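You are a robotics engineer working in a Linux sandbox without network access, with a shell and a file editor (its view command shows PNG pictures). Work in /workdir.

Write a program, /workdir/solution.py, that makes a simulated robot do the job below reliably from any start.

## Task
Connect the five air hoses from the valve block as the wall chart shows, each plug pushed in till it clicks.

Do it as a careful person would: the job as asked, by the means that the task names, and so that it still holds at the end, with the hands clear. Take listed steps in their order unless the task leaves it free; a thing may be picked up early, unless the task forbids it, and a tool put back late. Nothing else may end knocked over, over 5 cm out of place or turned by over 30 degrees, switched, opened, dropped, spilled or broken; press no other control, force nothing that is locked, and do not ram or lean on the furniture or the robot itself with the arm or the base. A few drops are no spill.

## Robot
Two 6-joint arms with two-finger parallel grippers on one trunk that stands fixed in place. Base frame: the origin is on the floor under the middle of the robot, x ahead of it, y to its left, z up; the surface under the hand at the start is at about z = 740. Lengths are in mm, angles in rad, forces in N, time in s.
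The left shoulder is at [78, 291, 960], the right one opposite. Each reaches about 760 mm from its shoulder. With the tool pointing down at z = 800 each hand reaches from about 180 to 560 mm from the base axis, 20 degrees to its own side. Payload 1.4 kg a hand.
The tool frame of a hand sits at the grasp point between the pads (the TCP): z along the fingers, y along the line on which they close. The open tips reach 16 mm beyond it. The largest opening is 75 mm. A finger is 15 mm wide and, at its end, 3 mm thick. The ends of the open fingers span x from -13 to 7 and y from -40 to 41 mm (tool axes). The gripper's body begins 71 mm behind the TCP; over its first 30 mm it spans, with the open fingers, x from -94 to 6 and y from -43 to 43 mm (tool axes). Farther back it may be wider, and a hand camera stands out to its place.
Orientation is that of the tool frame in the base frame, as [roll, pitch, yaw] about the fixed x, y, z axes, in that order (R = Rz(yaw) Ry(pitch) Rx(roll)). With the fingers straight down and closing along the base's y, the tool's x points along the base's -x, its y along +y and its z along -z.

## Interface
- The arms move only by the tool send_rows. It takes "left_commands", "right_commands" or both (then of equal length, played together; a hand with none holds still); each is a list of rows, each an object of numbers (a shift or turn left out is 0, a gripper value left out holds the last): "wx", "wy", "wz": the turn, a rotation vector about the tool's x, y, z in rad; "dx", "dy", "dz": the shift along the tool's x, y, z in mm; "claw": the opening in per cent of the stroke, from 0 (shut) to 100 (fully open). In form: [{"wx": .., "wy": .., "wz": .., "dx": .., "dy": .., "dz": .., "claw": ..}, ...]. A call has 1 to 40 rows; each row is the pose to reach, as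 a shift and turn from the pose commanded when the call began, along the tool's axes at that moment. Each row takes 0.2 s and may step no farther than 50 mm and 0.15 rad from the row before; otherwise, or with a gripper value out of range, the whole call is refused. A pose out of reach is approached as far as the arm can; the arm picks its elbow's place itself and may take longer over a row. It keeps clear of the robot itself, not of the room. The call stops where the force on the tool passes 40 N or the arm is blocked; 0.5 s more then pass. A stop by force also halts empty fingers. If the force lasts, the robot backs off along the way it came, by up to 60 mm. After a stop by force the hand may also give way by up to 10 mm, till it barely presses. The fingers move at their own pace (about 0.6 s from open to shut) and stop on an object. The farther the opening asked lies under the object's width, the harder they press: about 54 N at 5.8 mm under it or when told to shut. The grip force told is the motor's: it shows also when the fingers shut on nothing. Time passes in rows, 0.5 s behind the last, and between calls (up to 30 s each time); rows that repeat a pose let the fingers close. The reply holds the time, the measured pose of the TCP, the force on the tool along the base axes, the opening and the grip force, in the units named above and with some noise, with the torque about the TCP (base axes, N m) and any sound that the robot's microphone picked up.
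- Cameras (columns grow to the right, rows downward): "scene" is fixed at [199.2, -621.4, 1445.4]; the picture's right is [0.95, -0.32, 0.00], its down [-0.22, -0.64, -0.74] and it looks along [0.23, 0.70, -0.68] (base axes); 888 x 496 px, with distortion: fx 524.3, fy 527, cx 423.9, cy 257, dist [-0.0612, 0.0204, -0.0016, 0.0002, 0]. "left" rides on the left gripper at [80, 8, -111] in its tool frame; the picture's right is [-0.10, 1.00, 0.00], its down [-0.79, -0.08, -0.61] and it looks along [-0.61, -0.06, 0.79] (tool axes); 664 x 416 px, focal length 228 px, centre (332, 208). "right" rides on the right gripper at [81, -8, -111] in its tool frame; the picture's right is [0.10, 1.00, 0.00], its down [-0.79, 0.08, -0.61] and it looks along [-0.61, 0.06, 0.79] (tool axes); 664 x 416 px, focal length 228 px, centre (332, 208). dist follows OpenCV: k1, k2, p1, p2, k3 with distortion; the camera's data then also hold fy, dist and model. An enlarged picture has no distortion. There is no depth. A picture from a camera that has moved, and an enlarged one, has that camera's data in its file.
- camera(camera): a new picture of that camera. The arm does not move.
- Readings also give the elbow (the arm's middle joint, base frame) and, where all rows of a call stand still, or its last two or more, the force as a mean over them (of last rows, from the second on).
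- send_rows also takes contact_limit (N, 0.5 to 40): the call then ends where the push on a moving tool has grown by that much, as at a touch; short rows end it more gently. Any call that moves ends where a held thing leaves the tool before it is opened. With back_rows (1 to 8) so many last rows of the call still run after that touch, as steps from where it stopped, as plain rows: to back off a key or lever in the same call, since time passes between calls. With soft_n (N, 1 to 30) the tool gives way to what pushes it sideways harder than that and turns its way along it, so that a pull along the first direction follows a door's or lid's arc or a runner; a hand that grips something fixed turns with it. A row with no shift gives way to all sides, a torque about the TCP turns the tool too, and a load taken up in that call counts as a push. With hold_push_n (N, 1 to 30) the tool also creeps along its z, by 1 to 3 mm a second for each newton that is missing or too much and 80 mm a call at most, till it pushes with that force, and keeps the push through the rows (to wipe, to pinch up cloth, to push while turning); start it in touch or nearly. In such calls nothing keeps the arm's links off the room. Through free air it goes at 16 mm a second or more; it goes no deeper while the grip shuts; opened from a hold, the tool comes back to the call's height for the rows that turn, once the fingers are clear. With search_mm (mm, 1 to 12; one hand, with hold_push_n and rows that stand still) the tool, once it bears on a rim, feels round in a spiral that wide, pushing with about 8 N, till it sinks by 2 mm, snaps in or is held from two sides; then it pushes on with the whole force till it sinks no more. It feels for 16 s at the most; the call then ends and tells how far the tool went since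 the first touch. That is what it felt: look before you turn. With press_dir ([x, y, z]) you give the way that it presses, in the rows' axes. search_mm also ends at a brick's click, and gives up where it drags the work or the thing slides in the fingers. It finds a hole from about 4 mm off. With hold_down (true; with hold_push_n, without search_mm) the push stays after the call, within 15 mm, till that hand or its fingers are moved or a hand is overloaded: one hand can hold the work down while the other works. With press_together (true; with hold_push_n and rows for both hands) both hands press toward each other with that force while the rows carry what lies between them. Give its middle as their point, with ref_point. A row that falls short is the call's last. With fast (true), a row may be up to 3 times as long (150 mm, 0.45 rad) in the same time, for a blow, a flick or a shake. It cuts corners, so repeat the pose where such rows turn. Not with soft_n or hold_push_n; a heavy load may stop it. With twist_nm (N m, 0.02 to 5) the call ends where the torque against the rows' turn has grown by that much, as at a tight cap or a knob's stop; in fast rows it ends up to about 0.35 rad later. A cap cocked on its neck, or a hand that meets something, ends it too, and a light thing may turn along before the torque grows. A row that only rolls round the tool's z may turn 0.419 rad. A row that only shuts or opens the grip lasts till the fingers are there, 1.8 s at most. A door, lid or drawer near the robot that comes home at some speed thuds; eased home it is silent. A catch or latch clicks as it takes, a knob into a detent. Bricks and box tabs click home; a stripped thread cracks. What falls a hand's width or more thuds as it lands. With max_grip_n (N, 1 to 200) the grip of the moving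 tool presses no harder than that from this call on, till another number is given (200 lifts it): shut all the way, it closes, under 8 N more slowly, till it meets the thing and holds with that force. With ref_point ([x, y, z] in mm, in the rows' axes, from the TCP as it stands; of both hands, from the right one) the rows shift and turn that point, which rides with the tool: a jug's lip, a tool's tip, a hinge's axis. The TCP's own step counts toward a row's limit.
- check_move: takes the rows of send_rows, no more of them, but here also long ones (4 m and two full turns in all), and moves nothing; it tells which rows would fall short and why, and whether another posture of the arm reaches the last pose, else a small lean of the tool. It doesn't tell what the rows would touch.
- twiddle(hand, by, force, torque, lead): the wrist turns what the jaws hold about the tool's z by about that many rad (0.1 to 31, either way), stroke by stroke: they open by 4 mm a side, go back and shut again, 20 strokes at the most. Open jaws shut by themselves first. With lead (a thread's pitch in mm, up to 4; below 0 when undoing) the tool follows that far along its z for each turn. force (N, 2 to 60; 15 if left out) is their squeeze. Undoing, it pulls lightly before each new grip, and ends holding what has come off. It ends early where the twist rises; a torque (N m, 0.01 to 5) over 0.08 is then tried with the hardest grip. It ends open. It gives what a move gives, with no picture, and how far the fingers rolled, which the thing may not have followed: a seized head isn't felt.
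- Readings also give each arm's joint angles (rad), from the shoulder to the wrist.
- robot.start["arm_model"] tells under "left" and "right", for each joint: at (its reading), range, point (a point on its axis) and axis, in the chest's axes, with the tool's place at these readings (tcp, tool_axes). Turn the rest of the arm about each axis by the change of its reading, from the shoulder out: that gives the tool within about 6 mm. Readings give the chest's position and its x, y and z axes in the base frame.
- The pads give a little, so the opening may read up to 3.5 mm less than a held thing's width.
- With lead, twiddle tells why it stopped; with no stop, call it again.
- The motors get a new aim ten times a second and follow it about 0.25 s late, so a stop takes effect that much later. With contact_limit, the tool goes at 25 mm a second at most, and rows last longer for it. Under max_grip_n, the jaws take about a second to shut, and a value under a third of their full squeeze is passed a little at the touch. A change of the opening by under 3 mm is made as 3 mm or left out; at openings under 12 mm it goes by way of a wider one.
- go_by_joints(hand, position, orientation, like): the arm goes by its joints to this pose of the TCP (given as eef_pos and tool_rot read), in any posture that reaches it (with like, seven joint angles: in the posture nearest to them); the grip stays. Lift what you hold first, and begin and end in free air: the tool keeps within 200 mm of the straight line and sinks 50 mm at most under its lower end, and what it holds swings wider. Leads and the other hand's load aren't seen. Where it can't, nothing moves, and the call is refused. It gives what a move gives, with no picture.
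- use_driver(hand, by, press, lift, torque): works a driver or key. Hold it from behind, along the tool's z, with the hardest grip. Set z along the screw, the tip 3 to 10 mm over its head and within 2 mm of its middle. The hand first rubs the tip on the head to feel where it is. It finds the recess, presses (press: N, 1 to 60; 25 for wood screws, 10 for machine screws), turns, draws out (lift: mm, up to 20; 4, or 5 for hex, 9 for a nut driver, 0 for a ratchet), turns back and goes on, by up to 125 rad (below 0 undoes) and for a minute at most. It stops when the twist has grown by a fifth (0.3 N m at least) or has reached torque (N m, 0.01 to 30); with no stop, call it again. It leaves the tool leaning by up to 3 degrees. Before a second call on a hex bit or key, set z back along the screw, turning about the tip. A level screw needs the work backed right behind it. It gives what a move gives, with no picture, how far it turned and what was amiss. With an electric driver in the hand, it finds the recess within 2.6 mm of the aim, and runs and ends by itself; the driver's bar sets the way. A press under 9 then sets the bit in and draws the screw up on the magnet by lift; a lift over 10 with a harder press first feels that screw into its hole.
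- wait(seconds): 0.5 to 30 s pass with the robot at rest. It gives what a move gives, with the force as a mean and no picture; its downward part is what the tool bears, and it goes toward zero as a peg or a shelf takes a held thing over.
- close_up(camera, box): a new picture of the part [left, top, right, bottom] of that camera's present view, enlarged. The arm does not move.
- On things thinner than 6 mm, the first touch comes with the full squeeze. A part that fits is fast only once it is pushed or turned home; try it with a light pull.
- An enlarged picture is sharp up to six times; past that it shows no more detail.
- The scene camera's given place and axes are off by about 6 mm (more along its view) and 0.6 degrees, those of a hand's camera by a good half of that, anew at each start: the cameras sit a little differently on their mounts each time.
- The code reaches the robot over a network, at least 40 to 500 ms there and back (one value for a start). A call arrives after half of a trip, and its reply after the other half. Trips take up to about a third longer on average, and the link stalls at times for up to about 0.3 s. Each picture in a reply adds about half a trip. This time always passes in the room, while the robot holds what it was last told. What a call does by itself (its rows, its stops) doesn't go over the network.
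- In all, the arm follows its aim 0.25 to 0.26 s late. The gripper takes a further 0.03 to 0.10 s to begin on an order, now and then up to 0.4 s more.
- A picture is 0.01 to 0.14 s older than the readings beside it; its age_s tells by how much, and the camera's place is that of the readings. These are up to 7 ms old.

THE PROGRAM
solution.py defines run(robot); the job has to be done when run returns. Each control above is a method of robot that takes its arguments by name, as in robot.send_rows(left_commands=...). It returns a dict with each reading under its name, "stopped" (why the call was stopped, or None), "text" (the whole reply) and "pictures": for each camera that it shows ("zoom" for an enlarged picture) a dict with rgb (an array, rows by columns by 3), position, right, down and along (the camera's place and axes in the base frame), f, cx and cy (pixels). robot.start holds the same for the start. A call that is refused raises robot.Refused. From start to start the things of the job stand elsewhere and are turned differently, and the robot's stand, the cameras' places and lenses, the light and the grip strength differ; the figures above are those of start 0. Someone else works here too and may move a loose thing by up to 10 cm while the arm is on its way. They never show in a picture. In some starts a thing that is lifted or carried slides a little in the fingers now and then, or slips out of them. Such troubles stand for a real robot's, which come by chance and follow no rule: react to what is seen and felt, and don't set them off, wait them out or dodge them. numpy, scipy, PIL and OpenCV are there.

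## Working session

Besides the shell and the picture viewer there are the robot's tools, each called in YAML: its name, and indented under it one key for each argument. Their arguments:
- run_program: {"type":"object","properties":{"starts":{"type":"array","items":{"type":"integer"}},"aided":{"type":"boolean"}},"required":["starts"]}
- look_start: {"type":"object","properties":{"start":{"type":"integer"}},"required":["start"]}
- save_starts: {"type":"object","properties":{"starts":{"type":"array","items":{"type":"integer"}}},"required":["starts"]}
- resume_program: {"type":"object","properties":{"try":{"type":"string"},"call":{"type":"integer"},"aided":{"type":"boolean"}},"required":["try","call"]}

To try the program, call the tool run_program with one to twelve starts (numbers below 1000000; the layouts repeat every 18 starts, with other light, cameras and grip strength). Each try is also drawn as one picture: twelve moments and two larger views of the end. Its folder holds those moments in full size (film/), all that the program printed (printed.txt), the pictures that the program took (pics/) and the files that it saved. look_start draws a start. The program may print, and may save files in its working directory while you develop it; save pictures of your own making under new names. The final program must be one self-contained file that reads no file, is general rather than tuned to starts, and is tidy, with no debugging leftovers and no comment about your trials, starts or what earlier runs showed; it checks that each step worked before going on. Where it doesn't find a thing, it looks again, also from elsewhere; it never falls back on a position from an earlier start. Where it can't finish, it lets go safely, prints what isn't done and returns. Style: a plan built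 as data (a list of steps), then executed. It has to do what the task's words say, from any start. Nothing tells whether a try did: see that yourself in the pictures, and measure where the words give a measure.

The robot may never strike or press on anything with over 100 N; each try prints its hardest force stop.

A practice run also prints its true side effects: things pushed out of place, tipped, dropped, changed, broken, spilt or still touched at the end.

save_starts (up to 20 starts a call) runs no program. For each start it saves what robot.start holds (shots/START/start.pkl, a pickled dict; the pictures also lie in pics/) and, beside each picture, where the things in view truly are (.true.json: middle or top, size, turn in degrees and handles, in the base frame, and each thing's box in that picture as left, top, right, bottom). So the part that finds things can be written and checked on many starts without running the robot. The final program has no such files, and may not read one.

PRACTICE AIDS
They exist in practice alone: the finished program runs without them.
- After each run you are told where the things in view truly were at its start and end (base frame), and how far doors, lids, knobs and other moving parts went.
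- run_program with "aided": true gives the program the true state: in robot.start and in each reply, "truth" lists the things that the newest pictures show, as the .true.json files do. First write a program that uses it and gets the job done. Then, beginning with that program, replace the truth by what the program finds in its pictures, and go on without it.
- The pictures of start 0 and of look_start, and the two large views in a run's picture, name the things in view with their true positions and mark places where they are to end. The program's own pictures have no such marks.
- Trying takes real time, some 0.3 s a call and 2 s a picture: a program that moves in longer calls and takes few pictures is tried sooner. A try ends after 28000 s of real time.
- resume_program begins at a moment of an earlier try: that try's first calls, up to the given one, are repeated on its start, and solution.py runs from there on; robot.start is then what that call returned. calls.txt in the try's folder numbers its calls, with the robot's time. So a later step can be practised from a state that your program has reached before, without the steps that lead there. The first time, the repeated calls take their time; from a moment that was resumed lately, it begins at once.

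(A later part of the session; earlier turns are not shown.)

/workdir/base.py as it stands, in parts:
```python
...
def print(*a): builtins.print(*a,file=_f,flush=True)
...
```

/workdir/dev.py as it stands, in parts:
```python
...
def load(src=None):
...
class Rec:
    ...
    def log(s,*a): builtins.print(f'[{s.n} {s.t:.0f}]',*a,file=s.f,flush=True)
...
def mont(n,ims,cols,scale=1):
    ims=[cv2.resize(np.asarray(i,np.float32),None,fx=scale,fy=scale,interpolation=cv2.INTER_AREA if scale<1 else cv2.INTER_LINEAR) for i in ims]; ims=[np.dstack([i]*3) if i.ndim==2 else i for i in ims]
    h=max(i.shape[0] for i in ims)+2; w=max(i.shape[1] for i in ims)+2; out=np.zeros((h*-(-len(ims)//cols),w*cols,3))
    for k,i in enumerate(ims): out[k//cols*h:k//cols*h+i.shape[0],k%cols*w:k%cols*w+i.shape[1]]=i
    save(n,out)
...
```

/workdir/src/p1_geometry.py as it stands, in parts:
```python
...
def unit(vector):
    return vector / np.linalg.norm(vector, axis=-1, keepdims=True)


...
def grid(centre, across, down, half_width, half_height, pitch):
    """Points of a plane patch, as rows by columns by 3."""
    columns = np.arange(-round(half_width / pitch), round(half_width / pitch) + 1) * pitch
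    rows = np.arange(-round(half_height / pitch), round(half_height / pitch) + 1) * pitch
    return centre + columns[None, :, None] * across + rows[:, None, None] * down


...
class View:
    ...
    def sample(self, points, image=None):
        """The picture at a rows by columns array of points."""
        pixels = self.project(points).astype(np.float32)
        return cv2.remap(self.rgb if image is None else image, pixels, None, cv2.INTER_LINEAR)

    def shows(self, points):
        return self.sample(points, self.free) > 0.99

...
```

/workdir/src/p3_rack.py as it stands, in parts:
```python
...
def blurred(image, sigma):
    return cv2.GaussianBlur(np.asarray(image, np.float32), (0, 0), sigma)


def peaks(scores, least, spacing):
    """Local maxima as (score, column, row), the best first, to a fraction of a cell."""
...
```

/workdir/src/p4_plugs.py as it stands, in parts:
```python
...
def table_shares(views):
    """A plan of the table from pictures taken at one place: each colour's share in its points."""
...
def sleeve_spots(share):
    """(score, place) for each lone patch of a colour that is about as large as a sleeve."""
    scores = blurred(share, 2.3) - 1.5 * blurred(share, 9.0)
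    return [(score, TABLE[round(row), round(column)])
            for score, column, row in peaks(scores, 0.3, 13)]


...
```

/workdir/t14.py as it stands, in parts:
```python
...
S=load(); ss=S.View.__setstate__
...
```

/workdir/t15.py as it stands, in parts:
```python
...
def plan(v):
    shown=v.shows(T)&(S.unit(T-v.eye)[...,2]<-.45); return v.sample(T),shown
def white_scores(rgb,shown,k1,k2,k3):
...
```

```bash
cd /workdir && cat src/p5*.py src/p6*.py
```

```text
# ---------------------------------------------------------------- getting to know the place

# Poses are (x, y, z, yaw, tilt, roll) of the left hand in the base frame. FIRST_LOOKS are where
# the rack is sought; in CALIBRATION_LOOKS x counts from the rack's face.
FIRST_LOOKS = ((330, 60, 930, 0, 40), (330, -10, 940, 0, 44), (340, 140, 950, -10, 42),
               (390, 40, 910, 0, 40), (290, 60, 960, -10, 36))
CALIBRATION_LOOKS = ((-140, 130, 890, 0, 42), (-90, 210, 840, 0, 35), (-45, 270, 800, 0, 30),
                     (-110, 340, 820, -25, 30), (-160, 260, 830, -55, 25),
                     (-170, 180, 800, -80, 30), (-130, 40, 860, -40, 15), (-45, -10, 800, 0, 30),
                     (-150, 90, 830, 25, 30), (-170, 170, 810, 55, 28), (-140, 200, 830, 75, 15),
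                     (-200, 300, 900, 10, 5))


def locate_rack(arm):
    for look in FIRST_LOOKS:
        arm.travel(arm.own_pose(*look), opening=0.0)
        view = arm.look()
        row = find_socket_row(view)
        if row is not None:
            arm.sightings = [(view.joints, *row)]
            arm.calibrate()
            if np.median(np.linalg.norm(arm.misses(arm.errors), axis=1)) < 3:
                return
            arm.sightings, arm.errors = [], arm.USUAL.copy()
    raise Setback("the rack's sockets are not to be seen")


def measure_fingers(arm):
    """See where the fingertips lie in the hand's own camera."""
    found = []
    for x, y in ((300, 200), (350, 150), (320, 90), (380, 250), (280, 280), (360, 40)):
        arm.travel(arm.own_pose(x, y, 860, 0, -20), opening=STROKE)
        arm.grip(STROKE)
        tips = HEEL + np.outer((-1, 1), Y) * (arm.opening / 2 + 1.5)
        bearings = find_fingertips(arm.look(carry(arm.tool, HEEL), 3.6), carry(arm.tool, tips))
        if bearings is None:
            continue
        if any(np.abs(bearings - other).max() < 0.002 for other in found):
            arm.fingertips = [(tips, bearings)] * 3
            return
        found.append(bearings)
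    raise Setback(f"the {arm.hand} fingertips are not to be seen")


def calibrate_arm(arm):
    """Learn the arm's errors from how the rack and the chart look from many poses."""
    locate_rack(arm)
    for x, *rest in CALIBRATION_LOOKS:
        face = carry(inverse(arm.base()), SOCKETS[4])[0]
        pose = arm.own_pose(face + x, *rest)
        if arm.room_at(pose, 0.0, 0.03) < 15:
            continue
        arm.travel(pose)
        view = arm.look()
        landmarks = find_landmarks(view)
        if landmarks is not None:
            arm.sightings.append((view.joints, *landmarks))
            arm.calibrate()
    measure_fingers(arm)
    arm.calibrate()
    misses = np.linalg.norm(arm.misses(arm.errors), axis=1)
    if len(arm.sightings) < 6 or np.percentile(misses, 75) > 7:
        raise Setback(f"the {arm.hand} camera's views of the rack do not agree")


def study_chart(arm, y):
    """Read the labels over the sockets and then the chart, from in front of the valve block."""
    arm.travel(frame((-135, y, 190), attitude(0, 42)), opening=0.0)
    label_views = [arm.look(socket + LABEL_RISE * Z, 6) for socket in SOCKETS]
    arm.travel(frame((-80, y, 315), attitude(0, 65)))
    columns = CHART_VALVE_Y, BAR_LEFT, CHART_PORT_Y
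    return read_chart([arm.look(CHART_ROWS[2] + y * Y, 2.2) for y in columns], label_views)


# ---------------------------------------------------------------- handling one plug

@dataclass(frozen=True)
class Grasp:
    """A way to take a plug that lies on the table; angles are in degrees."""

    tilt: float = 30.0
    roll: float = 0.0
    skew: float = 0.0
    backward: bool = False

    @property
    def opening(self):
        return (22.0 if self.roll == 0 else 19.0) + abs(self.skew) / 4

    def pose(self, plug):
        axes = attitude(plug.yaw + self.skew + 180 * self.backward, self.tilt, self.roll)
        lowest = HEEL if self.tilt >= 0 else TOE
        station = 8.7 if (self.tilt >= 0) != self.backward else 22.0
        roll = np.radians(abs(self.roll))
        depth = (PLUG_RADIUS - (self.opening / 2 + 3) * np.sin(roll)) / np.cos(roll)
        down = unit(axes[:, 1] * axes[2, 1] - Z)
        return frame(self.squared(plug).at(station) + depth * down - axes @ lowest, axes)

    def squared(self, plug):
        """The plug as the closing fingers turn it."""
        return Plug(plug.colour, plug.middle, turn(np.radians(self.skew) * Z) @ plug.direction)

    def room(self, arm, plug):
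        pose = self.pose(plug)
        room = arm.room_at(pose, self.opening, 0.06)
        return room if room < 0 else min(room, arm.room_at(hover_over(pose), self.opening, 0.06))


PUSHING_GRASPS = [Grasp(30, roll, skew) for roll in (0, 7, -7, 13, -13)
                  for skew in (0, 10, -10, 20, -20)]
MOVING_GRASPS = [Grasp(tilt, roll, skew, backward) for tilt in (15, 0, 30, -15, -30)
                 for roll in (0, 7, -7, 13, -13, 20, -20, 27, -27)
                 for skew in (0, 15, -15, 30, -30) for backward in (False, True)]
HOSE_GRASPS = [grasp for grasp in MOVING_GRASPS if grasp.roll == grasp.skew == 0]


def ways_to_take(plug, arms, grasps, needs):
    """The arms and grasps that can take a plug: first those that are plain and leave most room."""
    def cost(way):
        grasp, _, need = way
        return grasp.roll ** 2 + grasp.skew ** 2 / 3 + 1000 / need

    rooms = {}
    for grasp, arm, need in sorted(itertools.product(grasps, arms, needs), key=cost):
        if (arm, grasp) not in rooms:
            rooms[arm, grasp] = grasp.room(arm, plug)
        if need == max((met for met in needs if met < rooms[arm, grasp]), default=None):
            yield arm, grasp


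def choose(ways, variant):
    """The best way, or for a later variant one of the next best; None if there is none."""
    ways = list(itertools.islice(ways, 2 * variant + 1))
    return ways[2 * variant % len(ways)] if ways else None


def hover_over(pose):
    return shifted(pose, 30 * unit(Z - pose[:3, 1] * pose[2, 1]))


def level(plug, height=PLUG_RADIUS):
    return Plug(plug.colour, np.r_[plug.middle[:2], height], unit(plug.direction * (1, 1, 0)))


def aimed(held, tip, roll):
    """The tool's pose that points the held plug straight at the rack with its tip there."""
    up = unit(np.cross(held.direction, Y))
    axes = turn(np.radians(roll) * X) @ np.array([held.direction, np.cross(up, held.direction), up])
    return frame(tip - axes @ held.at(PLUG_LENGTH), axes)


def home_in(socket, colour=""):
    return Plug(colour, socket - (SHOULDER_END - SLEEVE_MIDDLE) * X, X)


def pushing_roll(arm, held, socket, margin=0.055):
    """A roll round the plug with which the arm can push it all the way home, or None."""
    for roll in (0, -10 * arm.side, -20 * arm.side, 10 * arm.side):
        home = aimed(held, socket + NOSE_LENGTH * X, roll)
        if all(arm.room_at(shifted(home, -back * X), 13.0, margin) > 0 for back in (0, 27)):
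            joints = arm.joints_for(home)
            if arm.chain.margin(joints + arm.load(joints, socket, CLICK_FORCES[-1] * X)) > 0:
                return roll
    return None


def see_lying(arm, plug, leeway, height=PLUG_RADIUS):
    seen = fit_plug(arm.look(plug.at(22.0), 4.5), level(plug, height), leeway)
    if seen.quality < 0.3:
        raise Setback(f"the {plug.colour} plug is no longer where it was")
    return level(seen, seen.middle[2])


def see_held(arm, held, depth):
    """How the plug lies in the fingers, in tool axes, with the picture that shows it."""
    if not 9 < arm.opening < 14.5:
        raise Setback(f"the fingers do not hold the {held.colour} plug, or not alone")
    tool = arm.tool
    view = arm.look(carry(tool, (-14, 0, 14)), 5)
    leeway = Leeway(5.0, 0.25, tip=0.02, depth=depth, turn=0.02)
    seen = fit_plug(view, held.moved(tool), leeway, tool[:3, 1], 5.5)
    if seen.quality < 0.3:
        raise Setback(f"the {held.colour} plug lies askew in the fingers")
    return seen.moved(inverse(tool)), view


def pick(arm, plug, grasp):
    """Take the plug off the table; gives how it lies in the fingers. Fingers that come down on a
    hose beside it spread to roll that hose away."""
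    arm.travel(hover_over(grasp.pose(plug)), grasp.opening)
    plug = see_lying(arm, plug, Leeway(14.0, 0.5))
    pose = grasp.pose(plug)
    if arm.room_at(pose, grasp.opening, 0.02) < 0.5:
        raise Setback(f"the {plug.colour} plug has to be taken another way")
    trim = np.zeros(3)
    for attempt in range(3):
        arm.settle(between(pose, hover_over(pose), 0.5), tolerance=1.3)
        if arm.opening > grasp.opening + 3:
            arm.grip(max(grasp.opening - 3, 18.0))
        arm.settle(shifted(pose, trim - 3.0 * Z), tries=2, pace=2.5)
        height = plug.middle[2] + min(arm.tool[2, 3] - pose[2, 3], 2.0)
        plug = see_lying(arm, plug, Leeway(6.0, 0.2, rise=1.5), height)
        pose = grasp.pose(plug)
        error = arm.tool[:3, 3] - pose[:3, 3]
        if attempt == 2 or (abs(error @ plug.direction) < 2.2 and abs(error @ pose[:3, 1]) < 4.0
                            and error[2] < 2.0):
            break
        trim = np.clip(trim - 0.7 * error * (1, 1, 0), -3, 3)
        if error[2] >= 2.0 and arm.room_at(pose, grasp.opening + 14, 0.0) > 1:
            arm.grip(grasp.opening + 14)
    held = grasp.squared(plug).moved(inverse(arm.tool))
    held.middle[1] = held.direction[1] = 0.0
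    arm.grip(0.0)
    arm.lift(40.0, held)
    return see_held(arm, held, 2.0)[0]


def firmly_held(held):
    """Whether the pads have enough of the sleeve between them to push the plug home."""
    heel = HEEL - held.at(0.0)
    depth = heel @ np.cross(Y, held.direction)
    return depth > 2.0 and 2 < heel @ held.direction < 20 and held.direction[2] < 0.68


def lower(arm, pose, held):
    arm.travel(hover_over(pose), held=held)
    arm.glide(shifted(pose, 2.0 * Z), pace=4.0)


def let_go(arm):
    arm.grip(max(24.0, arm.opening))
    arm.lift(32.0)


def tug(arm, stretch, grasp, target):
    """Take a hose by a stretch of it, and draw that as near to the target as the arm can."""
    for _ in range(2):
        arm.travel(shifted(grasp.pose(stretch), 50 * Z), grasp.opening)
        share = table_shares([arm.look(stretch.middle, 2)])[stretch.colour]
        seen = stretches(stretch.colour, TABLE[share > 0.3])
        strays = [np.linalg.norm(other.middle - stretch.middle)
                  + 40 * np.linalg.norm(np.cross(other.direction, stretch.direction))
                  for other in seen]
        if min(strays, default=np.inf) > 55:
            raise Setback(f"the {stretch.colour} hose is not where it seemed to be")
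        best = seen[np.argmin(strays)]
        stretch = replace(best, direction=np.sign(best.direction @ stretch.direction)
                          * best.direction)
    if grasp.room(arm, stretch) < 1:
        raise Setback(f"the {stretch.colour} hose has to be taken elsewhere")
    arm.settle(hover_over(grasp.pose(stretch)), tolerance=2.0)
    arm.settle(shifted(grasp.pose(stretch), -2.0 * Z), tries=2, pace=4.0)
    try:
        arm.grip(0.0)
        if not 1 < arm.opening < 8:
            raise Setback(f"the fingers do not hold the {stretch.colour} hose, or not alone")
        places = [replace(stretch, middle=middle) for middle in np.linspace(target, stretch.middle)]
        place = max(places, key=lambda place: min(grasp.room(arm, place), AMPLE_ROOM))
        lower(arm, grasp.pose(place), stretch.moved(inverse(grasp.pose(stretch))))
    finally:
        let_go(arm)


def aim_error(arm, held, socket):
    """The plug in the fingers, the camera's line of sight past its tip, and by how much that line
    misses the socket's hole (None if the hole is hidden)."""
    held, view = see_held(arm, held, 0.3)
    plug = held.moved(arm.tool)
    hole = find_hole(view, socket, plug, arm.tool)
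    sight = unit(plug.at(PLUG_LENGTH) - view.eye)
    return held, sight, None if hole is None else view.eye - sight * view.eye[0] / sight[0] - hole


def touch(arm, held, point, sight, roll):
    """Set the plug's tip lightly on the rack. The run-up takes up the play of all joints in the
    same way each time, so that a small change of the point moves the tip by just as much."""
    path = np.array([arm.reachable_joints(aimed(held, point + distance * sight, roll))
                     for distance in (-12, -12, -10, -7, -4, -2, 0, 2, 4, 4)])
    path[:3] += np.outer((1, 1, 0.5), np.sign(path[0] - path[-1]) * (0.012, 0, 0, 0, 0.02, 0.02))
    path[-1] += arm.load(path[-1], point, 1.5 * X)
    arm.follow(path)


def push(arm, held, roll, force):
    """Push or pull the plug along its axis; gives how far its tip then stands inside the rack."""
    tip = carry(arm.tool, held.at(PLUG_LENGTH))
    with contextlib.suppress(Setback):
        arm.press(aimed(held, tip + 5 * (force > 0) * X, roll), tip, force * X)
    return carry(arm.tool, held.at(PLUG_LENGTH))[0]


def enter(arm, held, socket, roll):
    """Start the plug's nose in the socket; gives how the plug then lies in the fingers."""
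    arm.travel(aimed(held, socket - 14 * X, roll), held=held)
    held, sight, _ = aim_error(arm, held, socket)
    point = socket + 0.5 * Z
    for attempt in range(8):
        touch(arm, held, point, sight, roll)
        held, sight, miss = aim_error(arm, held, socket)
        if miss is None or np.linalg.norm(miss) < 1.5:
            mouth = carry(arm.tool, held.at(PLUG_LENGTH))[0]
            if push(arm, held, roll, ENTRY_FORCE + attempt / 2) > mouth + 3.0:
                held = see_held(arm, held, 0.3)[0]
                if carry(arm.tool, held.at(PLUG_LENGTH))[0] > mouth + 2.5:
                    return held
        if miss is None:
            point = socket + 2.0 * turn(2.4 * attempt * X) @ Y
        else:
            point = point - miss * (1.0 if np.linalg.norm(miss) > 2 else 0.6)
    raise Setback(f"the {held.colour} plug does not go into its socket")


def click_home(arm, held, roll):
    """Push the plug in till it clicks, and try it with a light pull."""
    started = carry(arm.tool, held.at(PLUG_LENGTH))[0]
    for force in CLICK_FORCES:
        depth = push(arm, held, roll, force)
        clicked = any(sound in str(arm.reply.get("heard")) for sound in ("snap", "click"))
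        if clicked:
            break
    pull = TEST_PULL if clicked else 1.5 * TEST_PULL
    if push(arm, held, roll, -pull) < depth - 3.5 or not (clicked or depth > started + 3.5):
        raise Setback(f"the {held.colour} plug has not clicked home")
```

```bash
cd /workdir && cat src/p3*.py; cat hooks.py harness.py dev.py; cat t15.py
```

```text
# ---------------------------------------------------------------- seeing the rack and the chart

def blueness(rgb):
    return rgb[..., 2] - rgb[..., 0]


def chroma(rgb):
    return rgb.max(axis=-1) - rgb.min(axis=-1)


def blurred(image, sigma):
    return cv2.GaussianBlur(np.asarray(image, np.float32), (0, 0), sigma)


def peaks(scores, least, spacing):
    """Local maxima as (score, column, row), the best first, to a fraction of a cell."""
    tops = (scores >= cv2.dilate(scores, np.ones((spacing, spacing)))) & (scores > least)
    found = []
    for row, column in np.argwhere(tops[1:-1, 1:-1]) + 1:
        lines = scores[row, column - 1:column + 2], scores[row - 1:row + 2, column]
        right, down = ((c - a) / (2 * (2 * b - a - c) + 1e-9) for a, b, c in lines)
        found.append((scores[row, column], column + right, row + down))
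    return sorted(found, reverse=True)


def ring_shape(points):
    radius = np.linalg.norm(points, axis=-1)
    return np.clip(np.minimum(radius - RING_INNER, RING_OUTER - radius) + 0.5, 0, 1)


def bar_end_shape(points, side):
    inside = np.minimum(-side * points[..., 1], BAR_HEIGHT / 2 - np.abs(points[..., 2]))
    return np.clip(inside + 0.5, 0, 1)


def match_upright(view, centre, reach, feature, shape, least, pitch=0.5):
    """Places near centre, in the upright plane through it, where the picture has that shape."""
    half = 13.0
    points = grid(centre, Y, Z, reach[0] + half, reach[1] + half, pitch)
    softness = 0.3 * view.pixel_size(centre, X) / pitch
    template = blurred(shape(grid(0, Y, Z, half, half, pitch)), softness)
    image = feature(view.sample(points))
    scores = cv2.matchTemplate(image, template, cv2.TM_CCOEFF_NORMED)
    contrast = cv2.matchTemplate(image, template, cv2.TM_CCOEFF) / (template.var() * template.size)
    hidden = (~view.shows(points)).astype(np.float32)
    covered = cv2.matchTemplate(hidden, np.ones_like(template), cv2.TM_CCORR)
    corner = points[0, 0] + half * (Y + Z)
    return [corner + pitch * (column * Y + row * Z)
            for _, column, row in peaks(scores, least, int(10 / pitch) + 1)
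            if covered[round(row), round(column)] < 1 and contrast[round(row), round(column)] > 12]


def longest_row(rings):
    """The most rings that lie on one nearly level line, from left to right."""
    rings = np.array(sorted(rings[:14], key=lambda ring: -ring[1]))
    lines = [(last, unit(first - last)) for first, last in itertools.combinations(rings, 2)]
    rows = [rings[np.linalg.norm(np.cross(rings - point, line), axis=1) < 3]
            for point, line in lines if line[1] > 0.95]
    return max(rows, key=len, default=[])


def find_socket_row(view):
    """Pick the sockets out of all blue rings in view by their spacing; gives them with bearings."""
    row = max((longest_row(match_upright(view, SOCKETS[4] + depth * (X - Z / 2), (480, 110),
                                         blueness, ring_shape, 0.5, 1.0))
               for depth in (0, -45, 45, -85, 90)), key=len)
    if len(row) < 7:
        return None
    seen, best, best_score = row[:, 1], [], 0.0
    for picks in itertools.combinations(seen, 3):
        for known in itertools.combinations(SOCKETS[:, 1], 3):
            terms = np.array([[y, 1, -y * pick] for y, pick in zip(known, picks)])
            scale, shift, slant = np.linalg.lstsq(terms, picks, rcond=None)[0]
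            if not 0.6 < scale < 1.6 or abs(slant) > 1e-3:
                continue
            expected = (scale * SOCKETS[:, 1] + shift) / (1 + slant * SOCKETS[:, 1])
            gaps = np.abs(expected[:, None] - seen)
            score = np.clip(1 - (gaps.min(axis=1) / 4) ** 2, 0, 1).sum()
            if score > best_score:
                best, best_score = np.argwhere(gaps < 4), score
    return (SOCKETS[best[:, 0]], view.bearing_of(row[best[:, 1]])) if len(best) >= 7 else None


def find_landmarks(view):
    """Socket rings and ends of the chart's colour bars near their expected places."""
    marks = [(socket, blueness, ring_shape, 0.7) for socket in SOCKETS]
    for row, (end, side) in itertools.product(CHART_ROWS, ((BAR_LEFT, 1), (BAR_RIGHT, -1))):
        marks.append((row + end * Y, chroma, lambda p, side=side: bar_end_shape(p, side), 0.85))
    points, places = [], []
    for point, feature, shape, least in marks:
        if view.shows(point[None, None]).all() and 0 < view.pixel_size(point, X) < 3.2:
            for place in match_upright(view, point, (16, 16), feature, shape, least)[:1]:
                points.append(point)
                places.append(place)
    return (np.array(points), view.bearing_of(places)) if points else None


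def find_fingertips(view, tips):
    """Bearings of the two dark fingertips against the table, or None."""
    grey = blurred(view.rgb.max(axis=-1), 1.0)
    reach = int(view.focal * 0.075)
    pixels = []
    for column, row in view.project(tips).astype(int):
        left, top = max(column - reach, 0), max(row - reach, 0)
        window = grey[top:row + reach, left:column + reach]
        dark = window < (np.median(window) + np.percentile(window[-3:], 10)) / 2
        _, labels = cv2.connectedComponents(dark.astype(np.uint8))
        rows, columns = np.nonzero(labels == np.bincount(labels[-1], minlength=2)[1:].argmax() + 1)
        if len(rows) < 50 or rows.min() == 0:
            return None
        end = columns[rows <= rows.min() + view.focal * 0.008]
        if np.ptp(end) > view.focal * 0.035:
            return None
        pixels.append((left + end.mean(), top + rows.min() - 0.5))
    return view.bearings(pixels)


def sign_image(view, centre, half_width, half_height):
    points = grid(centre, -Y, -Z, half_width, half_height, 0.3)
    if not view.shows(points).all():
        raise Setback("a sign is out of view")
    return view.sample(points).mean(axis=-1)


def chart_entry(view, centre, half_width):
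    """The writing in one of the chart's boxes, closely cropped."""
    grey = sign_image(view, centre, half_width, 19.0)
    ink = (grey < 0.6 * np.percentile(grey, 80)).astype(np.uint8)
    _, blots, sizes, _ = cv2.connectedComponentsWithStats(ink)
    rim = np.r_[0, blots[[0, -1]].ravel(), blots[:, [0, -1]].ravel()]
    heights = sizes[blots, cv2.CC_STAT_HEIGHT] / len(grey)
    letters = ~np.isin(blots, rim) & (heights > 0.3) & (sizes[blots, cv2.CC_STAT_AREA] > 300)
    if not letters.any():
        raise Setback("a box of the chart cannot be read")
    writing = cv2.dilate(letters.astype(np.uint8), np.ones((9, 9)))
    left, top, width, height = cv2.boundingRect(writing)
    return grey[top:top + height, left:left + width]


def likeness(entry, label):
    """How well an entry of the chart, at its best size, matches what a socket's label says."""
    sizes = (cv2.resize(entry, None, fx=scale, fy=scale, interpolation=cv2.INTER_AREA)
             for scale in np.geomspace(0.3, 0.8, 50))
    return max((cv2.matchTemplate(label, word, cv2.TM_CCOEFF_NORMED).max() for word in sizes
                if np.all(np.less(word.shape, label.shape))), default=0.0)


def colour_shares(rgb):
    """How well each pixel fits each hue of hose, from 0 to 1."""
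    hue, saturation, value = cv2.split(cv2.cvtColor(rgb, cv2.COLOR_RGB2HSV))
    vivid = np.clip((saturation - 0.3) / 0.2, 0, 1) * np.clip(saturation * value / 12 - 1, 0, 1)
    return {colour: vivid * np.clip((32 - np.abs((hue - usual + 180) % 360 - 180)) / 12, 0, 1)
            for colour, usual in HUES.items()}


def pair_up(scores, least):
    """For each row the column that goes with it; every pair has to be a clear match."""
    rows, columns = linear_sum_assignment(scores, maximize=True)
    if np.array(scores)[rows, columns].min() < least:
        raise Setback("the chart does not clearly match the rack")
    return columns


def read_chart(chart_views, label_views):
    """The chart's rows as (colour, the valve's socket, the port's socket)."""
    valve_view, bar_view, port_view = chart_views
    bars = []
    for row in CHART_ROWS:
        shares = colour_shares(bar_view.sample(grid(row + (BAR_LEFT - 22) * Y, Y, Z, 14, 5, 1)))
        shares = [share.mean() for share in shares.values()]
        bars.append([*shares, 1 - max(shares)])
    columns = [[COLOURS[index] for index in pair_up(bars, 0.5)]]
    for view, y, width, sockets in ((valve_view, CHART_VALVE_Y, 20, VALVES),
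                                    (port_view, CHART_PORT_Y, 60, PORTS)):
        entries = [chart_entry(view, row + y * Y, width) for row in CHART_ROWS]
        labels = [sign_image(label_views[i], SOCKETS[i] + LABEL_RISE * Z, 26, 10) for i in sockets]
        scores = [[likeness(entry, label) for label in labels] for entry in entries]
        columns.append([sockets[i] for i in pair_up(scores, 0.7)])
    return list(zip(*columns))
from dev import *
import traceback
def hook(S,R,name,post=None,cls=None,dump=True,pre=None):
    o=S if cls is None else getattr(S,cls)
    if not hasattr(o,name): return
    f=getattr(o,name)
    def g(*a,**k):
        if pre: pre(*a,**k)
        try: r=f(*a,**k)
        except (S.Setback,R.Refused) as e:
            R.log('  !',name,type(e).__name__,e, R.dump(name,(a,k,None)) if dump else ''); raise
        i=R.dump(name,(a,k,r)) if dump else None
        if post:
            try: post(i,r,*a,**k)
            except Exception as e: R.log('hookerr',name,repr(e))
        return r
    setattr(o,name,g)
def armstate(a): return {k:v for k,v in a.__dict__.items() if k not in('robot','reply')}
def standard(S,R):
    def near(a,col):
        c=S.carry(S.inverse(a.base()),a.tool[:3,3]); return [(t['centre'],t['tilt']) for t in R.truth if t['name']==col+' hose plug' and np.linalg.norm(t['centre']-c)<90]
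    for n in('find_socket_row','find_fingertips','read_chart'): hook(S,R,n,lambda i,r,*a,n=n:R.log(n,i,r if n=='read_chart' or r is None else len(r[0])))
    hook(S,R,'send_batch',lambda i,r,a,b,*_:R.log('   ',a.hand[0],len(b),a.tool[:3,3],'lead',(a.lead()*1000).round(),'w',a.opening,'F',a.reply[a.hand+'_wrist_force']),'Arm',False)
    hook(S,R,'settle',lambda i,r,a,p,*_,**k:R.log('  settle',a.tool[:3,3]-p[:3,3],np.degrees(S.turn_of(a.tool[:3,:3]@p[:3,:3].T))),'Arm',False)
    hook(S,R,'jump',lambda i,r,a,*_:R.log('  jump',a.hand,(a.lead()*1000).round()),'Arm',False)
    hook(S,R,'fit_plug',lambda i,r,v,g,*a:R.log('  fit',i,r.colour,r.middle,r.direction,'q %.2f'%r.quality,'off',r.middle-g.middle))
    hook(S,R,'find_hole',lambda i,r,v,s,p,t:R.log('  hole',r if r is None else r-s,'tip',p.at(44.6)-s),dump=False)
    hook(S,R,'aim_error',lambda i,r,a,h,s:R.log('  miss',r[2],near(a,h.colour)),dump=False)
    hook(S,R,'push',lambda i,r,a,h,ro,F:R.log('  push',F,'depth %.1f'%r,a.reply.get('heard')),dump=False)
    f=S.table_shares; S.table_shares=lambda v,*a:(R.log('  table',R.dump('table',v[0]) if len(v)==1 else R.dump('tiles',v)),f(v,*a))[1]
    def hd(p):
        up=S.unit(np.cross(p.direction,S.Y)); e=S.HEEL-p.at(0.); return 'heel s %.1f depth %.1f y %.1f tilt %.1f skew %.1f'%(e@p.direction,-e@up,p.middle[1],np.degrees(np.arctan2(p.direction[2],-p.direction[0])),np.degrees(p.direction[1]))
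    hook(S,R,'see_held',lambda i,r,a,*_:R.log('  held',hd(r[0]),'w',a.opening),dump=False)
    def cal(i,r,a):
        m=np.linalg.norm(a.misses(a.errors),axis=1); R.log('CAL',a.hand,len(a.sightings),np.percentile(m,[50,90,100]),m[-2:],a.errors[12:15],a.errors[18:21],a.errors[24:]); R.dump('arm',armstate(a))
    hook(S,R,'calibrate_arm',cal,dump=False)
    hook(S,R,'make_plan',lambda i,r,*a:R.log('PLAN',[s.colour[0]+str(s.socket) for s in r],[u[0]+'>'+l[0] for u,l in a[0].crossings]),dump=False)
    hook(S,R,'connect',lambda i,r,b,s,*a:R.log('DONE',s.colour,s.socket),'Bench',False,lambda b,s,p,k:R.log('STEP',s.colour,s.socket,'attempt',k))
    hook(S,R,'take_up',None,'Bench',False,lambda b,a,g,p,s:R.log('TAKE',a.hand,p.colour,p.middle.round(),'yaw %.0f'%p.yaw,tuple(g.__dict__.values())))
    hook(S,R,'resting_pose',lambda i,r,*a:R.log('REST',r[:3,3].round(),'yaw %.0f'%np.degrees(np.arctan2(-r[0,1],r[1,1]))),'Bench',False)
    hook(S,R,'inspect',lambda i,r,b:R.log('INSPECT',sorted(b.seated)),'Bench',False)
    hook(S,R,'tug',None,None,False,lambda a,p,g,t:R.log('TUG',a.hand,p.colour,p.middle.round(),'yaw %.0f'%p.yaw,tuple(g.__dict__.values()),t))
    for n in('put_down','park'): hook(S,R,n,None,'Bench',False)
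def main(robot):
    S=load(); R=Rec(robot); standard(S,R); open('src.py','w').write(source())
    try: S.run(R)
    except Exception as e: R.log('EXC',traceback.format_exc()); print('EXC',repr(e))
    R.log('END cpu %.0f'%time.process_time())
import sys; sys.path.insert(0,'/workdir')
from hooks import main
def run(robot): main(robot)
import re, sys, pickle, builtins, glob, types, time, os
import numpy as np, cv2
np.set_printoptions(precision=2,suppress=True,linewidth=220)
def source(): return ''.join(open(f).read() for f in sorted(glob.glob('/workdir/src/p*.py')))
def load(src=None):
    m=types.ModuleType('sol'); sys.modules['sol']=m; src=src or source()
    import linecache; linecache.cache['sol.py']=(len(src),None,src.splitlines(True),'sol.py')
    exec(compile(src,'sol.py','exec'),m.__dict__)
    def gs(v):
        d=dict(v.__dict__); d['rgb']=cv2.imencode('.png',d['rgb'].astype(np.uint8),[cv2.IMWRITE_PNG_COMPRESSION,1])[1]; d['free']=cv2.imencode('.png',d['free'].astype(np.uint8))[1]; return d
    def ss(v,d):
        v.__dict__.update(d); v.rgb=cv2.imdecode(d['rgb'],1).astype(np.float32); v.free=cv2.imdecode(d['free'],0).astype(np.float32)
    m.View.__getstate__=gs; m.View.__setstate__=ss
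    return m
class Rec:
    def __init__(s,robot):
        s.r=robot; s.start=robot.start; s.Refused=robot.Refused; s.n=0; s.truth={}; s.t=0
        s.f=open('log.txt','w'); os.makedirs('rec',exist_ok=True); s.k=0; s.note(robot.start)
    def note(s,r):
        s.t=r.get('t',s.t)
        if r.get('truth'): s.truth=r['truth']
    def log(s,*a): builtins.print(f'[{s.n} {s.t:.0f}]',*a,file=s.f,flush=True)
    def dump(s,name,obj):
        s.k+=1; pickle.dump(obj,open(f'rec/{s.k:04d}_{s.n}_{name}.pkl','wb')); return s.k
    def __getattr__(s,name):
        def f(**kw):
            r=getattr(s.r,name)(**kw); s.n+=1; s.note(r)
            ex=[l for l in r['text'].splitlines() if not re.match(r'(t|(left|right)_(eef_pos|tool_rot|wrist_force|mean force|wrist_torque|width|grasp_force|joint angles|elbow)|(left|right) joints allow.*|chest \w+|stops so far):',l)] if name not in('camera','close_up') else []
            if ex: s.log('   reply',name,ex,'' if not r.get('stopped') else 'STOPPED')
            return r
        return f
def save(n,im): cv2.imwrite(n,np.ascontiguousarray(np.clip(im,0,255).astype(np.uint8)[...,::-1]) if im.ndim==3 else np.clip(im,0,255).astype(np.uint8))
def mont(n,ims,cols,scale=1):
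    ims=[cv2.resize(np.asarray(i,np.float32),None,fx=scale,fy=scale,interpolation=cv2.INTER_AREA if scale<1 else cv2.INTER_LINEAR) for i in ims]; ims=[np.dstack([i]*3) if i.ndim==2 else i for i in ims]
    h=max(i.shape[0] for i in ims)+2; w=max(i.shape[1] for i in ims)+2; out=np.zeros((h*-(-len(ims)//cols),w*cols,3))
    for k,i in enumerate(ims): out[k//cols*h:k//cols*h+i.shape[0],k%cols*w:k%cols*w+i.shape[1]]=i
    save(n,out)
def recs(run,name='*'): return [pickle.load(open(f,'rb')) for f in sorted(glob.glob(f'/workdir/runs/{run}/rec/*_{name}.pkl'))]
def drawplug(v,p,size=300,mm=32):
    import sol as S
    pts,ac=S.outline_points(v.eye,p.middle[None],p.direction[None]); c=v.project(p.at(22.)); k=size/2/(mm*v.focal/((p.middle-v.eye)@v.camera[:3,2]))
    M=np.array([[k,0,size/2-k*c[0]],[0,k,size/2-k*c[1]]]); im=np.clip(cv2.warpAffine(v.rgb,M,(size,size),flags=cv2.INTER_CUBIC),0,255).astype(np.uint8)
    for u in (v.project(pts[0])-c)*k+size/2: cv2.circle(im,(int(u[0]*16),int(u[1]*16)),8,(255,0,255),-1,cv2.LINE_AA,4)
    cv2.putText(im,f'{p.quality:.2f}',(2,14),0,.5,(0,255,255)); return im
def mkarm(st):
    import sol
    a=sol.Arm.__new__(sol.Arm); a.__dict__.update(st); return a
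from dev import *
S=load(); T=S.TABLE
def plan(v):
    shown=v.shows(T)&(S.unit(T-v.eye)[...,2]<-.45); return v.sample(T),shown
def white_scores(rgb,shown,k1,k2,k3):
    light=S.blurred(np.log(rgb.min(axis=-1)+10),0.8); top=S.blurred(np.log(rgb.max(axis=-1)+10),0.8)
    def at(im,o): return np.roll(im,(-round(o.imag/1.5),-round(o.real/1.5)),(0,1))
    best=[]
    for w in np.exp(2j*np.pi*np.arange(16)/16):
        sides=[np.mean([at(light,w*(a+3j*s)) for a in(-5,0,5)],axis=0) for s in(-1,1)]
        fl=[np.mean([at(light,w*(a+10.5j*s)) for a in(-5,0,5)],axis=0) for s in(-1,1)]
        col=np.min([at(top,w*a) for a in(-11,-14,-17)],axis=0)
        sl=np.minimum(*sides)
        best.append(np.minimum(k1*(sl-np.maximum(*fl)),k3+k2*(sl-col)))
    return np.max(best,axis=0)*cv2.erode(np.uint8(shown),np.ones((9,9)))
R={}
for tabs,m in pickle.load(open('v/white.pkl','rb')):
    vs=[pickle.load(open(f,'rb')) for f in tabs]; P=[plan(v) for v in vs]
    for key in['old',(1,.5,0),(2,.5,0),(2,1,0),(1,.5,.1),(2,.5,.1),(4,1,0)]:
        sp=[]
        for v,p in zip(vs,P):
            s=S.sleeve_spots(S.table_shares([v])['white']) if key=='old' else [(s,T[round(r),round(c)]) for s,c,r in S.peaks(white_scores(*p,*key),.05,13)]
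            sp+=[(a-1e-4*np.linalg.norm(b-v.eye),np.linalg.norm(np.cross(m-v.eye,S.unit(b-v.eye)))<9) for a,b in s]
        sp.sort(reverse=True); k=[i for i,s in enumerate(sp) if s[1]]
        R.setdefault(key,[]).append((k[0],sp[k[0]][0]) if k else (99,0))
for k,r in R.items(): r=np.array(r); print(k,np.bincount(np.minimum(r[:,0],12).astype(int)),r[-3:,0],np.sort(r[:,1])[:6])
```

```bash
cd /workdir && cat t14.py tv.py sm.sh ev.sh; cat > t16.py <<'E'
from dev import *
exec(open('t15.py').read().split("R={}")[0])
D=pickle.load(open('v/white.pkl','rb'))
ims=[]
for tabs,m in [D[0],D[20],D[40],D[-1]]:
    for f in tabs[:2]:
        v=pickle.load(open(f,'rb')); rgb,sh=plan(v); im=(rgb*sh[...,None]).astype(np.uint8).copy()
        for k,(s,c,r) in enumerate(S.peaks(white_scores(rgb,sh,1,.5,0),.05,13)[:6]): cv2.circle(im,(int(c),int(r)),12,(255,0,255),1); cv2.putText(im,str(k),(int(c)+12,int(r)),0,.4,(255,0,255))
        ims.append(im[::-1,::-1])
mont('v/t.png',ims,2)
E
python t16.py
```

```text
from dev import *
S=load(); ss=S.View.__setstate__
D=[]
for d in sorted(glob.glob('runs/02[1256]_start*')):
    tabs=[];last=None; seen=[]
    for f in sorted(glob.glob(d+'/rec/*')):
        if f.endswith('_table.pkl'):
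            tabs=(tabs if last=='t' else [])+[f]; last='t'
        elif 'fit_plug' in f:
            last='f'; S.View.__setstate__=lambda v,d:None
            a,k,r=pickle.load(open(f,'rb'))
            if a[2].reach==7 and r.colour=='white' and r.quality>.43 and len(tabs)==2 and all(np.linalg.norm(r.middle-s)>6 for s in seen): D.append((tabs,r.middle)); seen.append(r.middle)
for c in(141,172,248):
    D.append(([f for f in sorted(glob.glob('runs/025_start8/rec/*_table.pkl')) if int(f.split('_')[-2])<=c][-2:],np.array([-13,-76,7.])))
pickle.dump(D,open('v/white.pkl','wb')); print(len(D))
# plan views of the table at the surveys nearest before given calls
from dev import *
S=load(); ims=[]
for arg in sys.argv[1:]:
    if 'start' in arg: run=arg; fs=sorted(glob.glob(f'runs/{run}/rec/*_table.pkl')); continue
    g=[f for f in fs if int(f.split('_')[-2])<=int(arg)][-2:]
    pts=S.grid(np.array([-130.,0,5]),-S.Y,-S.X,420,160,1.1); best=np.full(pts.shape[:2],1e9); im=np.zeros(pts.shape,np.float32)
    for f in g:
        v=pickle.load(open(f,'rb')); d=np.linalg.norm(pts-v.eye,axis=-1)+1e4*~v.shows(pts); m=d<best; im[m]=v.sample(pts)[m]; best=np.minimum(best,d)
    im=np.clip(im,0,255).astype(np.uint8); cv2.putText(im,run+' '+arg,(2,14),0,.5,(255,255,0)); ims.append(im)
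mont('v/t.png',ims,2)
#!/bin/bash
for d in "$@"; do echo "== $d"; grep -E "^\[[0-9 ]+\] ([A-Z]|  !|   reply)|Error" $d/log.txt | grep -v "'heard: snap'\] $" | awk '{k=$0; sub(/^\[[0-9 ]+\]/,"",k)} k!=p && !s[$0]++ {print} {p=k}' | cut -c1-${W:-150} | head -${N:-70}; done
#!/bin/bash
# only the takes that lead to trouble
for d in "$@"; do echo "== $d  takes $(grep -c TAKE $d/log.txt)"; N=2000 W=${W:-160} ./sm.sh $d | grep -vE "STEP|CAL|! connect|! send_batch|! settle|heard: snap|^==|PLAN|END" | awk '/TAKE/{t=$0;next} /DONE|REST/{next} {if(t)print t; t=""; print}' | sed 's/  */ /g' | head -${M:-20}; done
```

View /workdir/v/t.png

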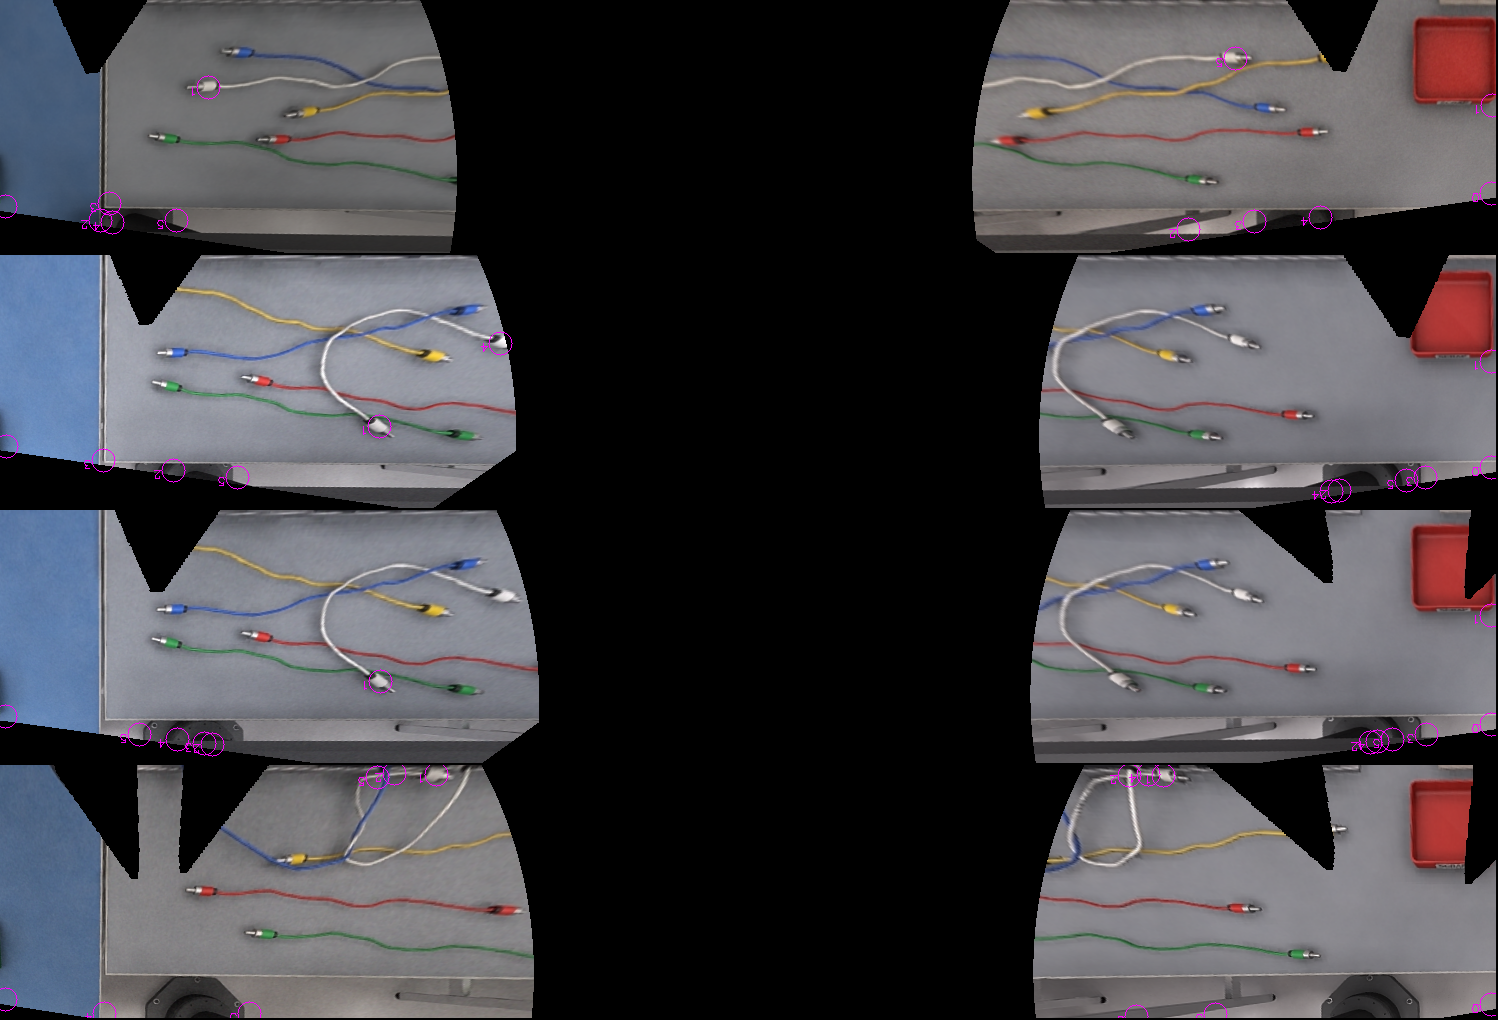

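```bash
cd /workdir && cat > t15.py <<'E'
from dev import *
S=load(); S.TABLE=T=S.grid(np.array([-147.0, -15.0, S.PLUG_RADIUS]), S.Y, S.X, 411, 153, 1.5)
def plan(v):
    shown=v.shows(T)&(S.unit(T-v.eye)[...,2]<-.45); return v.sample(T),shown
def white_scores(rgb,shown,k1,k2,k3):
    rgb=np.where(shown[...,None],rgb,np.median(rgb[shown]))
    light=S.blurred(np.log(rgb.min(axis=-1)+10),0.8); top=S.blurred(np.log(rgb.max(axis=-1)+10),0.8)
    def at(im,o): return cv2.warpAffine(im,np.array([[1,0,-o.real/1.5],[0,1,-o.imag/1.5]]),im.shape[::-1],borderMode=cv2.BORDER_REPLICATE)
    best=[]
    for w in np.exp(2j*np.pi*np.arange(16)/16):
        sides=[np.mean([at(light,w*(a+3j*s)) for a in(-5,0,5)],axis=0) for s in(-1,1)]
        fl=[np.mean([at(light,w*(a+10.5j*s)) for a in(-5,0,5)],axis=0) for s in(-1,1)]
        col=np.min([at(top,w*a) for a in(-11,-14,-17)],axis=0)
        sl=np.minimum(*sides)
        best.append(np.minimum(k1*(sl-np.maximum(*fl)),k3+k2*(sl-col)))
    return np.max(best,axis=0)*shown
R={}
for tabs,m in pickle.load(open('v/white.pkl','rb')):
    vs=[pickle.load(open(f,'rb')) for f in tabs]; P=[plan(v) for v in vs]
    for key in['old',(1,.5,0),(2,.5,0),(2,1,0),(1,.5,.1),(2,.5,.1),(1,1,0)]:
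        sp=[]
        for v,p in zip(vs,P):
            s=S.sleeve_spots(S.table_shares([v])['white']) if key=='old' else [(s,T[round(r),round(c)]) for s,c,r in S.peaks(white_scores(*p,*key),.05,13)]
            sp+=[(a-1e-4*np.linalg.norm(b-v.eye),np.linalg.norm(np.cross(m-v.eye,S.unit(b-v.eye)))<9) for a,b in s]
        sp.sort(reverse=True); k=[i for i,s in enumerate(sp) if s[1]]
        R.setdefault(key,[]).append((k[0],sp[k[0]][0],len(sp)) if k else (99,0,len(sp)))
for k,r in R.items(): r=np.array(r); print(k,np.bincount(np.minimum(r[:,0],12).astype(int)),r[-3:,0],np.sort(r[:,1])[:8],np.median(r[:,2]))
E
python t15.py
```

```text
old [39 16  8  1  3  0  0  1  0  0  0  0  1] [7. 2. 1.] [0.26 0.35 0.35 0.37 0.38 0.39 0.39 0.41] 28.0
(1, 0.5, 0) [41 21  6  0  1] [0. 0. 0.] [0.24 0.24 0.25 0.27 0.29 0.29 0.3  0.3 ] 69.0
(2, 0.5, 0) [29 27 11  0  1  1] [0. 1. 1.] [0.24 0.26 0.29 0.29 0.3  0.3  0.3  0.3 ] 92.0
(2, 1, 0) [41 20  7  0  1] [0. 0. 0.] [0.52 0.54 0.54 0.59 0.62 0.63 0.64 0.64] 108.0
(1, 0.5, 0.1) [38 25  6] [0. 0. 0.] [0.25 0.34 0.34 0.34 0.35 0.36 0.36 0.37] 94.0
(2, 0.5, 0.1) [32 26 10  0  1] [0. 0. 1.] [0.34 0.34 0.38 0.39 0.39 0.4  0.4  0.4 ] 150.0
(1, 1, 0) [38 22  6  3] [0. 0. 0.] [0.25 0.34 0.36 0.37 0.37 0.37 0.39 0.4 ] 76.0
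```

```bash
cd /workdir && ls runs | tr '\n' ' '; cat > t16.py <<'E'
from dev import *
S=load(); T=S.TABLE
seen={}
for d in sorted(glob.glob('runs/0*_start*')):
    fs=sorted(glob.glob(d+'/rec/*_table.pkl'))
    if len(fs)>=2: seen[int(d.split('start')[1])]=fs[:2]
ims=[]
for k,g in sorted(seen.items()):
    pts=S.grid(np.array([-160.,0,5]),-S.Y,-S.X,520,190,2.2); best=np.full(pts.shape[:2],1e9); im=np.zeros(pts.shape,np.float32)
    try:
      for f in g:
        v=pickle.load(open(f,'rb')); d=np.linalg.norm(pts-v.eye,axis=-1)+1e4*~v.shows(pts); m=d<best; im[m]=v.sample(pts)[m]; best=np.minimum(best,d)
    except Exception as e: print(k,e); continue
    im=np.clip(im,0,255).astype(np.uint8); cv2.putText(im,str(k),(2,14),0,.5,(255,255,0))
    P=lambda x,y:(int((520-y)/2.2),int((30-x)/2.2))
    cv2.rectangle(im,P(6,396),P(-300,-426),(255,0,255)); ims.append(im)
mont('v/t.png',ims,3)
E
python t16.py
```

```text
002_start1 003_start1 004_start4 004_start6 004_start9 005_start4 006_start4 007_start4 008_start4 009_start4 010_start0 010_start4 010_start9 011_start0 011_start9 012_start0 012_start9 013_start9 014_start0 014_start9 015_start0 015_start6 016_start6 017_start6 018_start6 019_start6 020_start1 020_start6 021_start1 021_start2 021_start5 021_start6 022_start0 022_start10 022_start14 022_start16 022_start3 022_start4 022_start8 022_start9 023_start0 024_start0 025_start0 025_start11 025_start14 025_start16 025_start17 025_start7 025_start8 025_start9 026_start8 
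```

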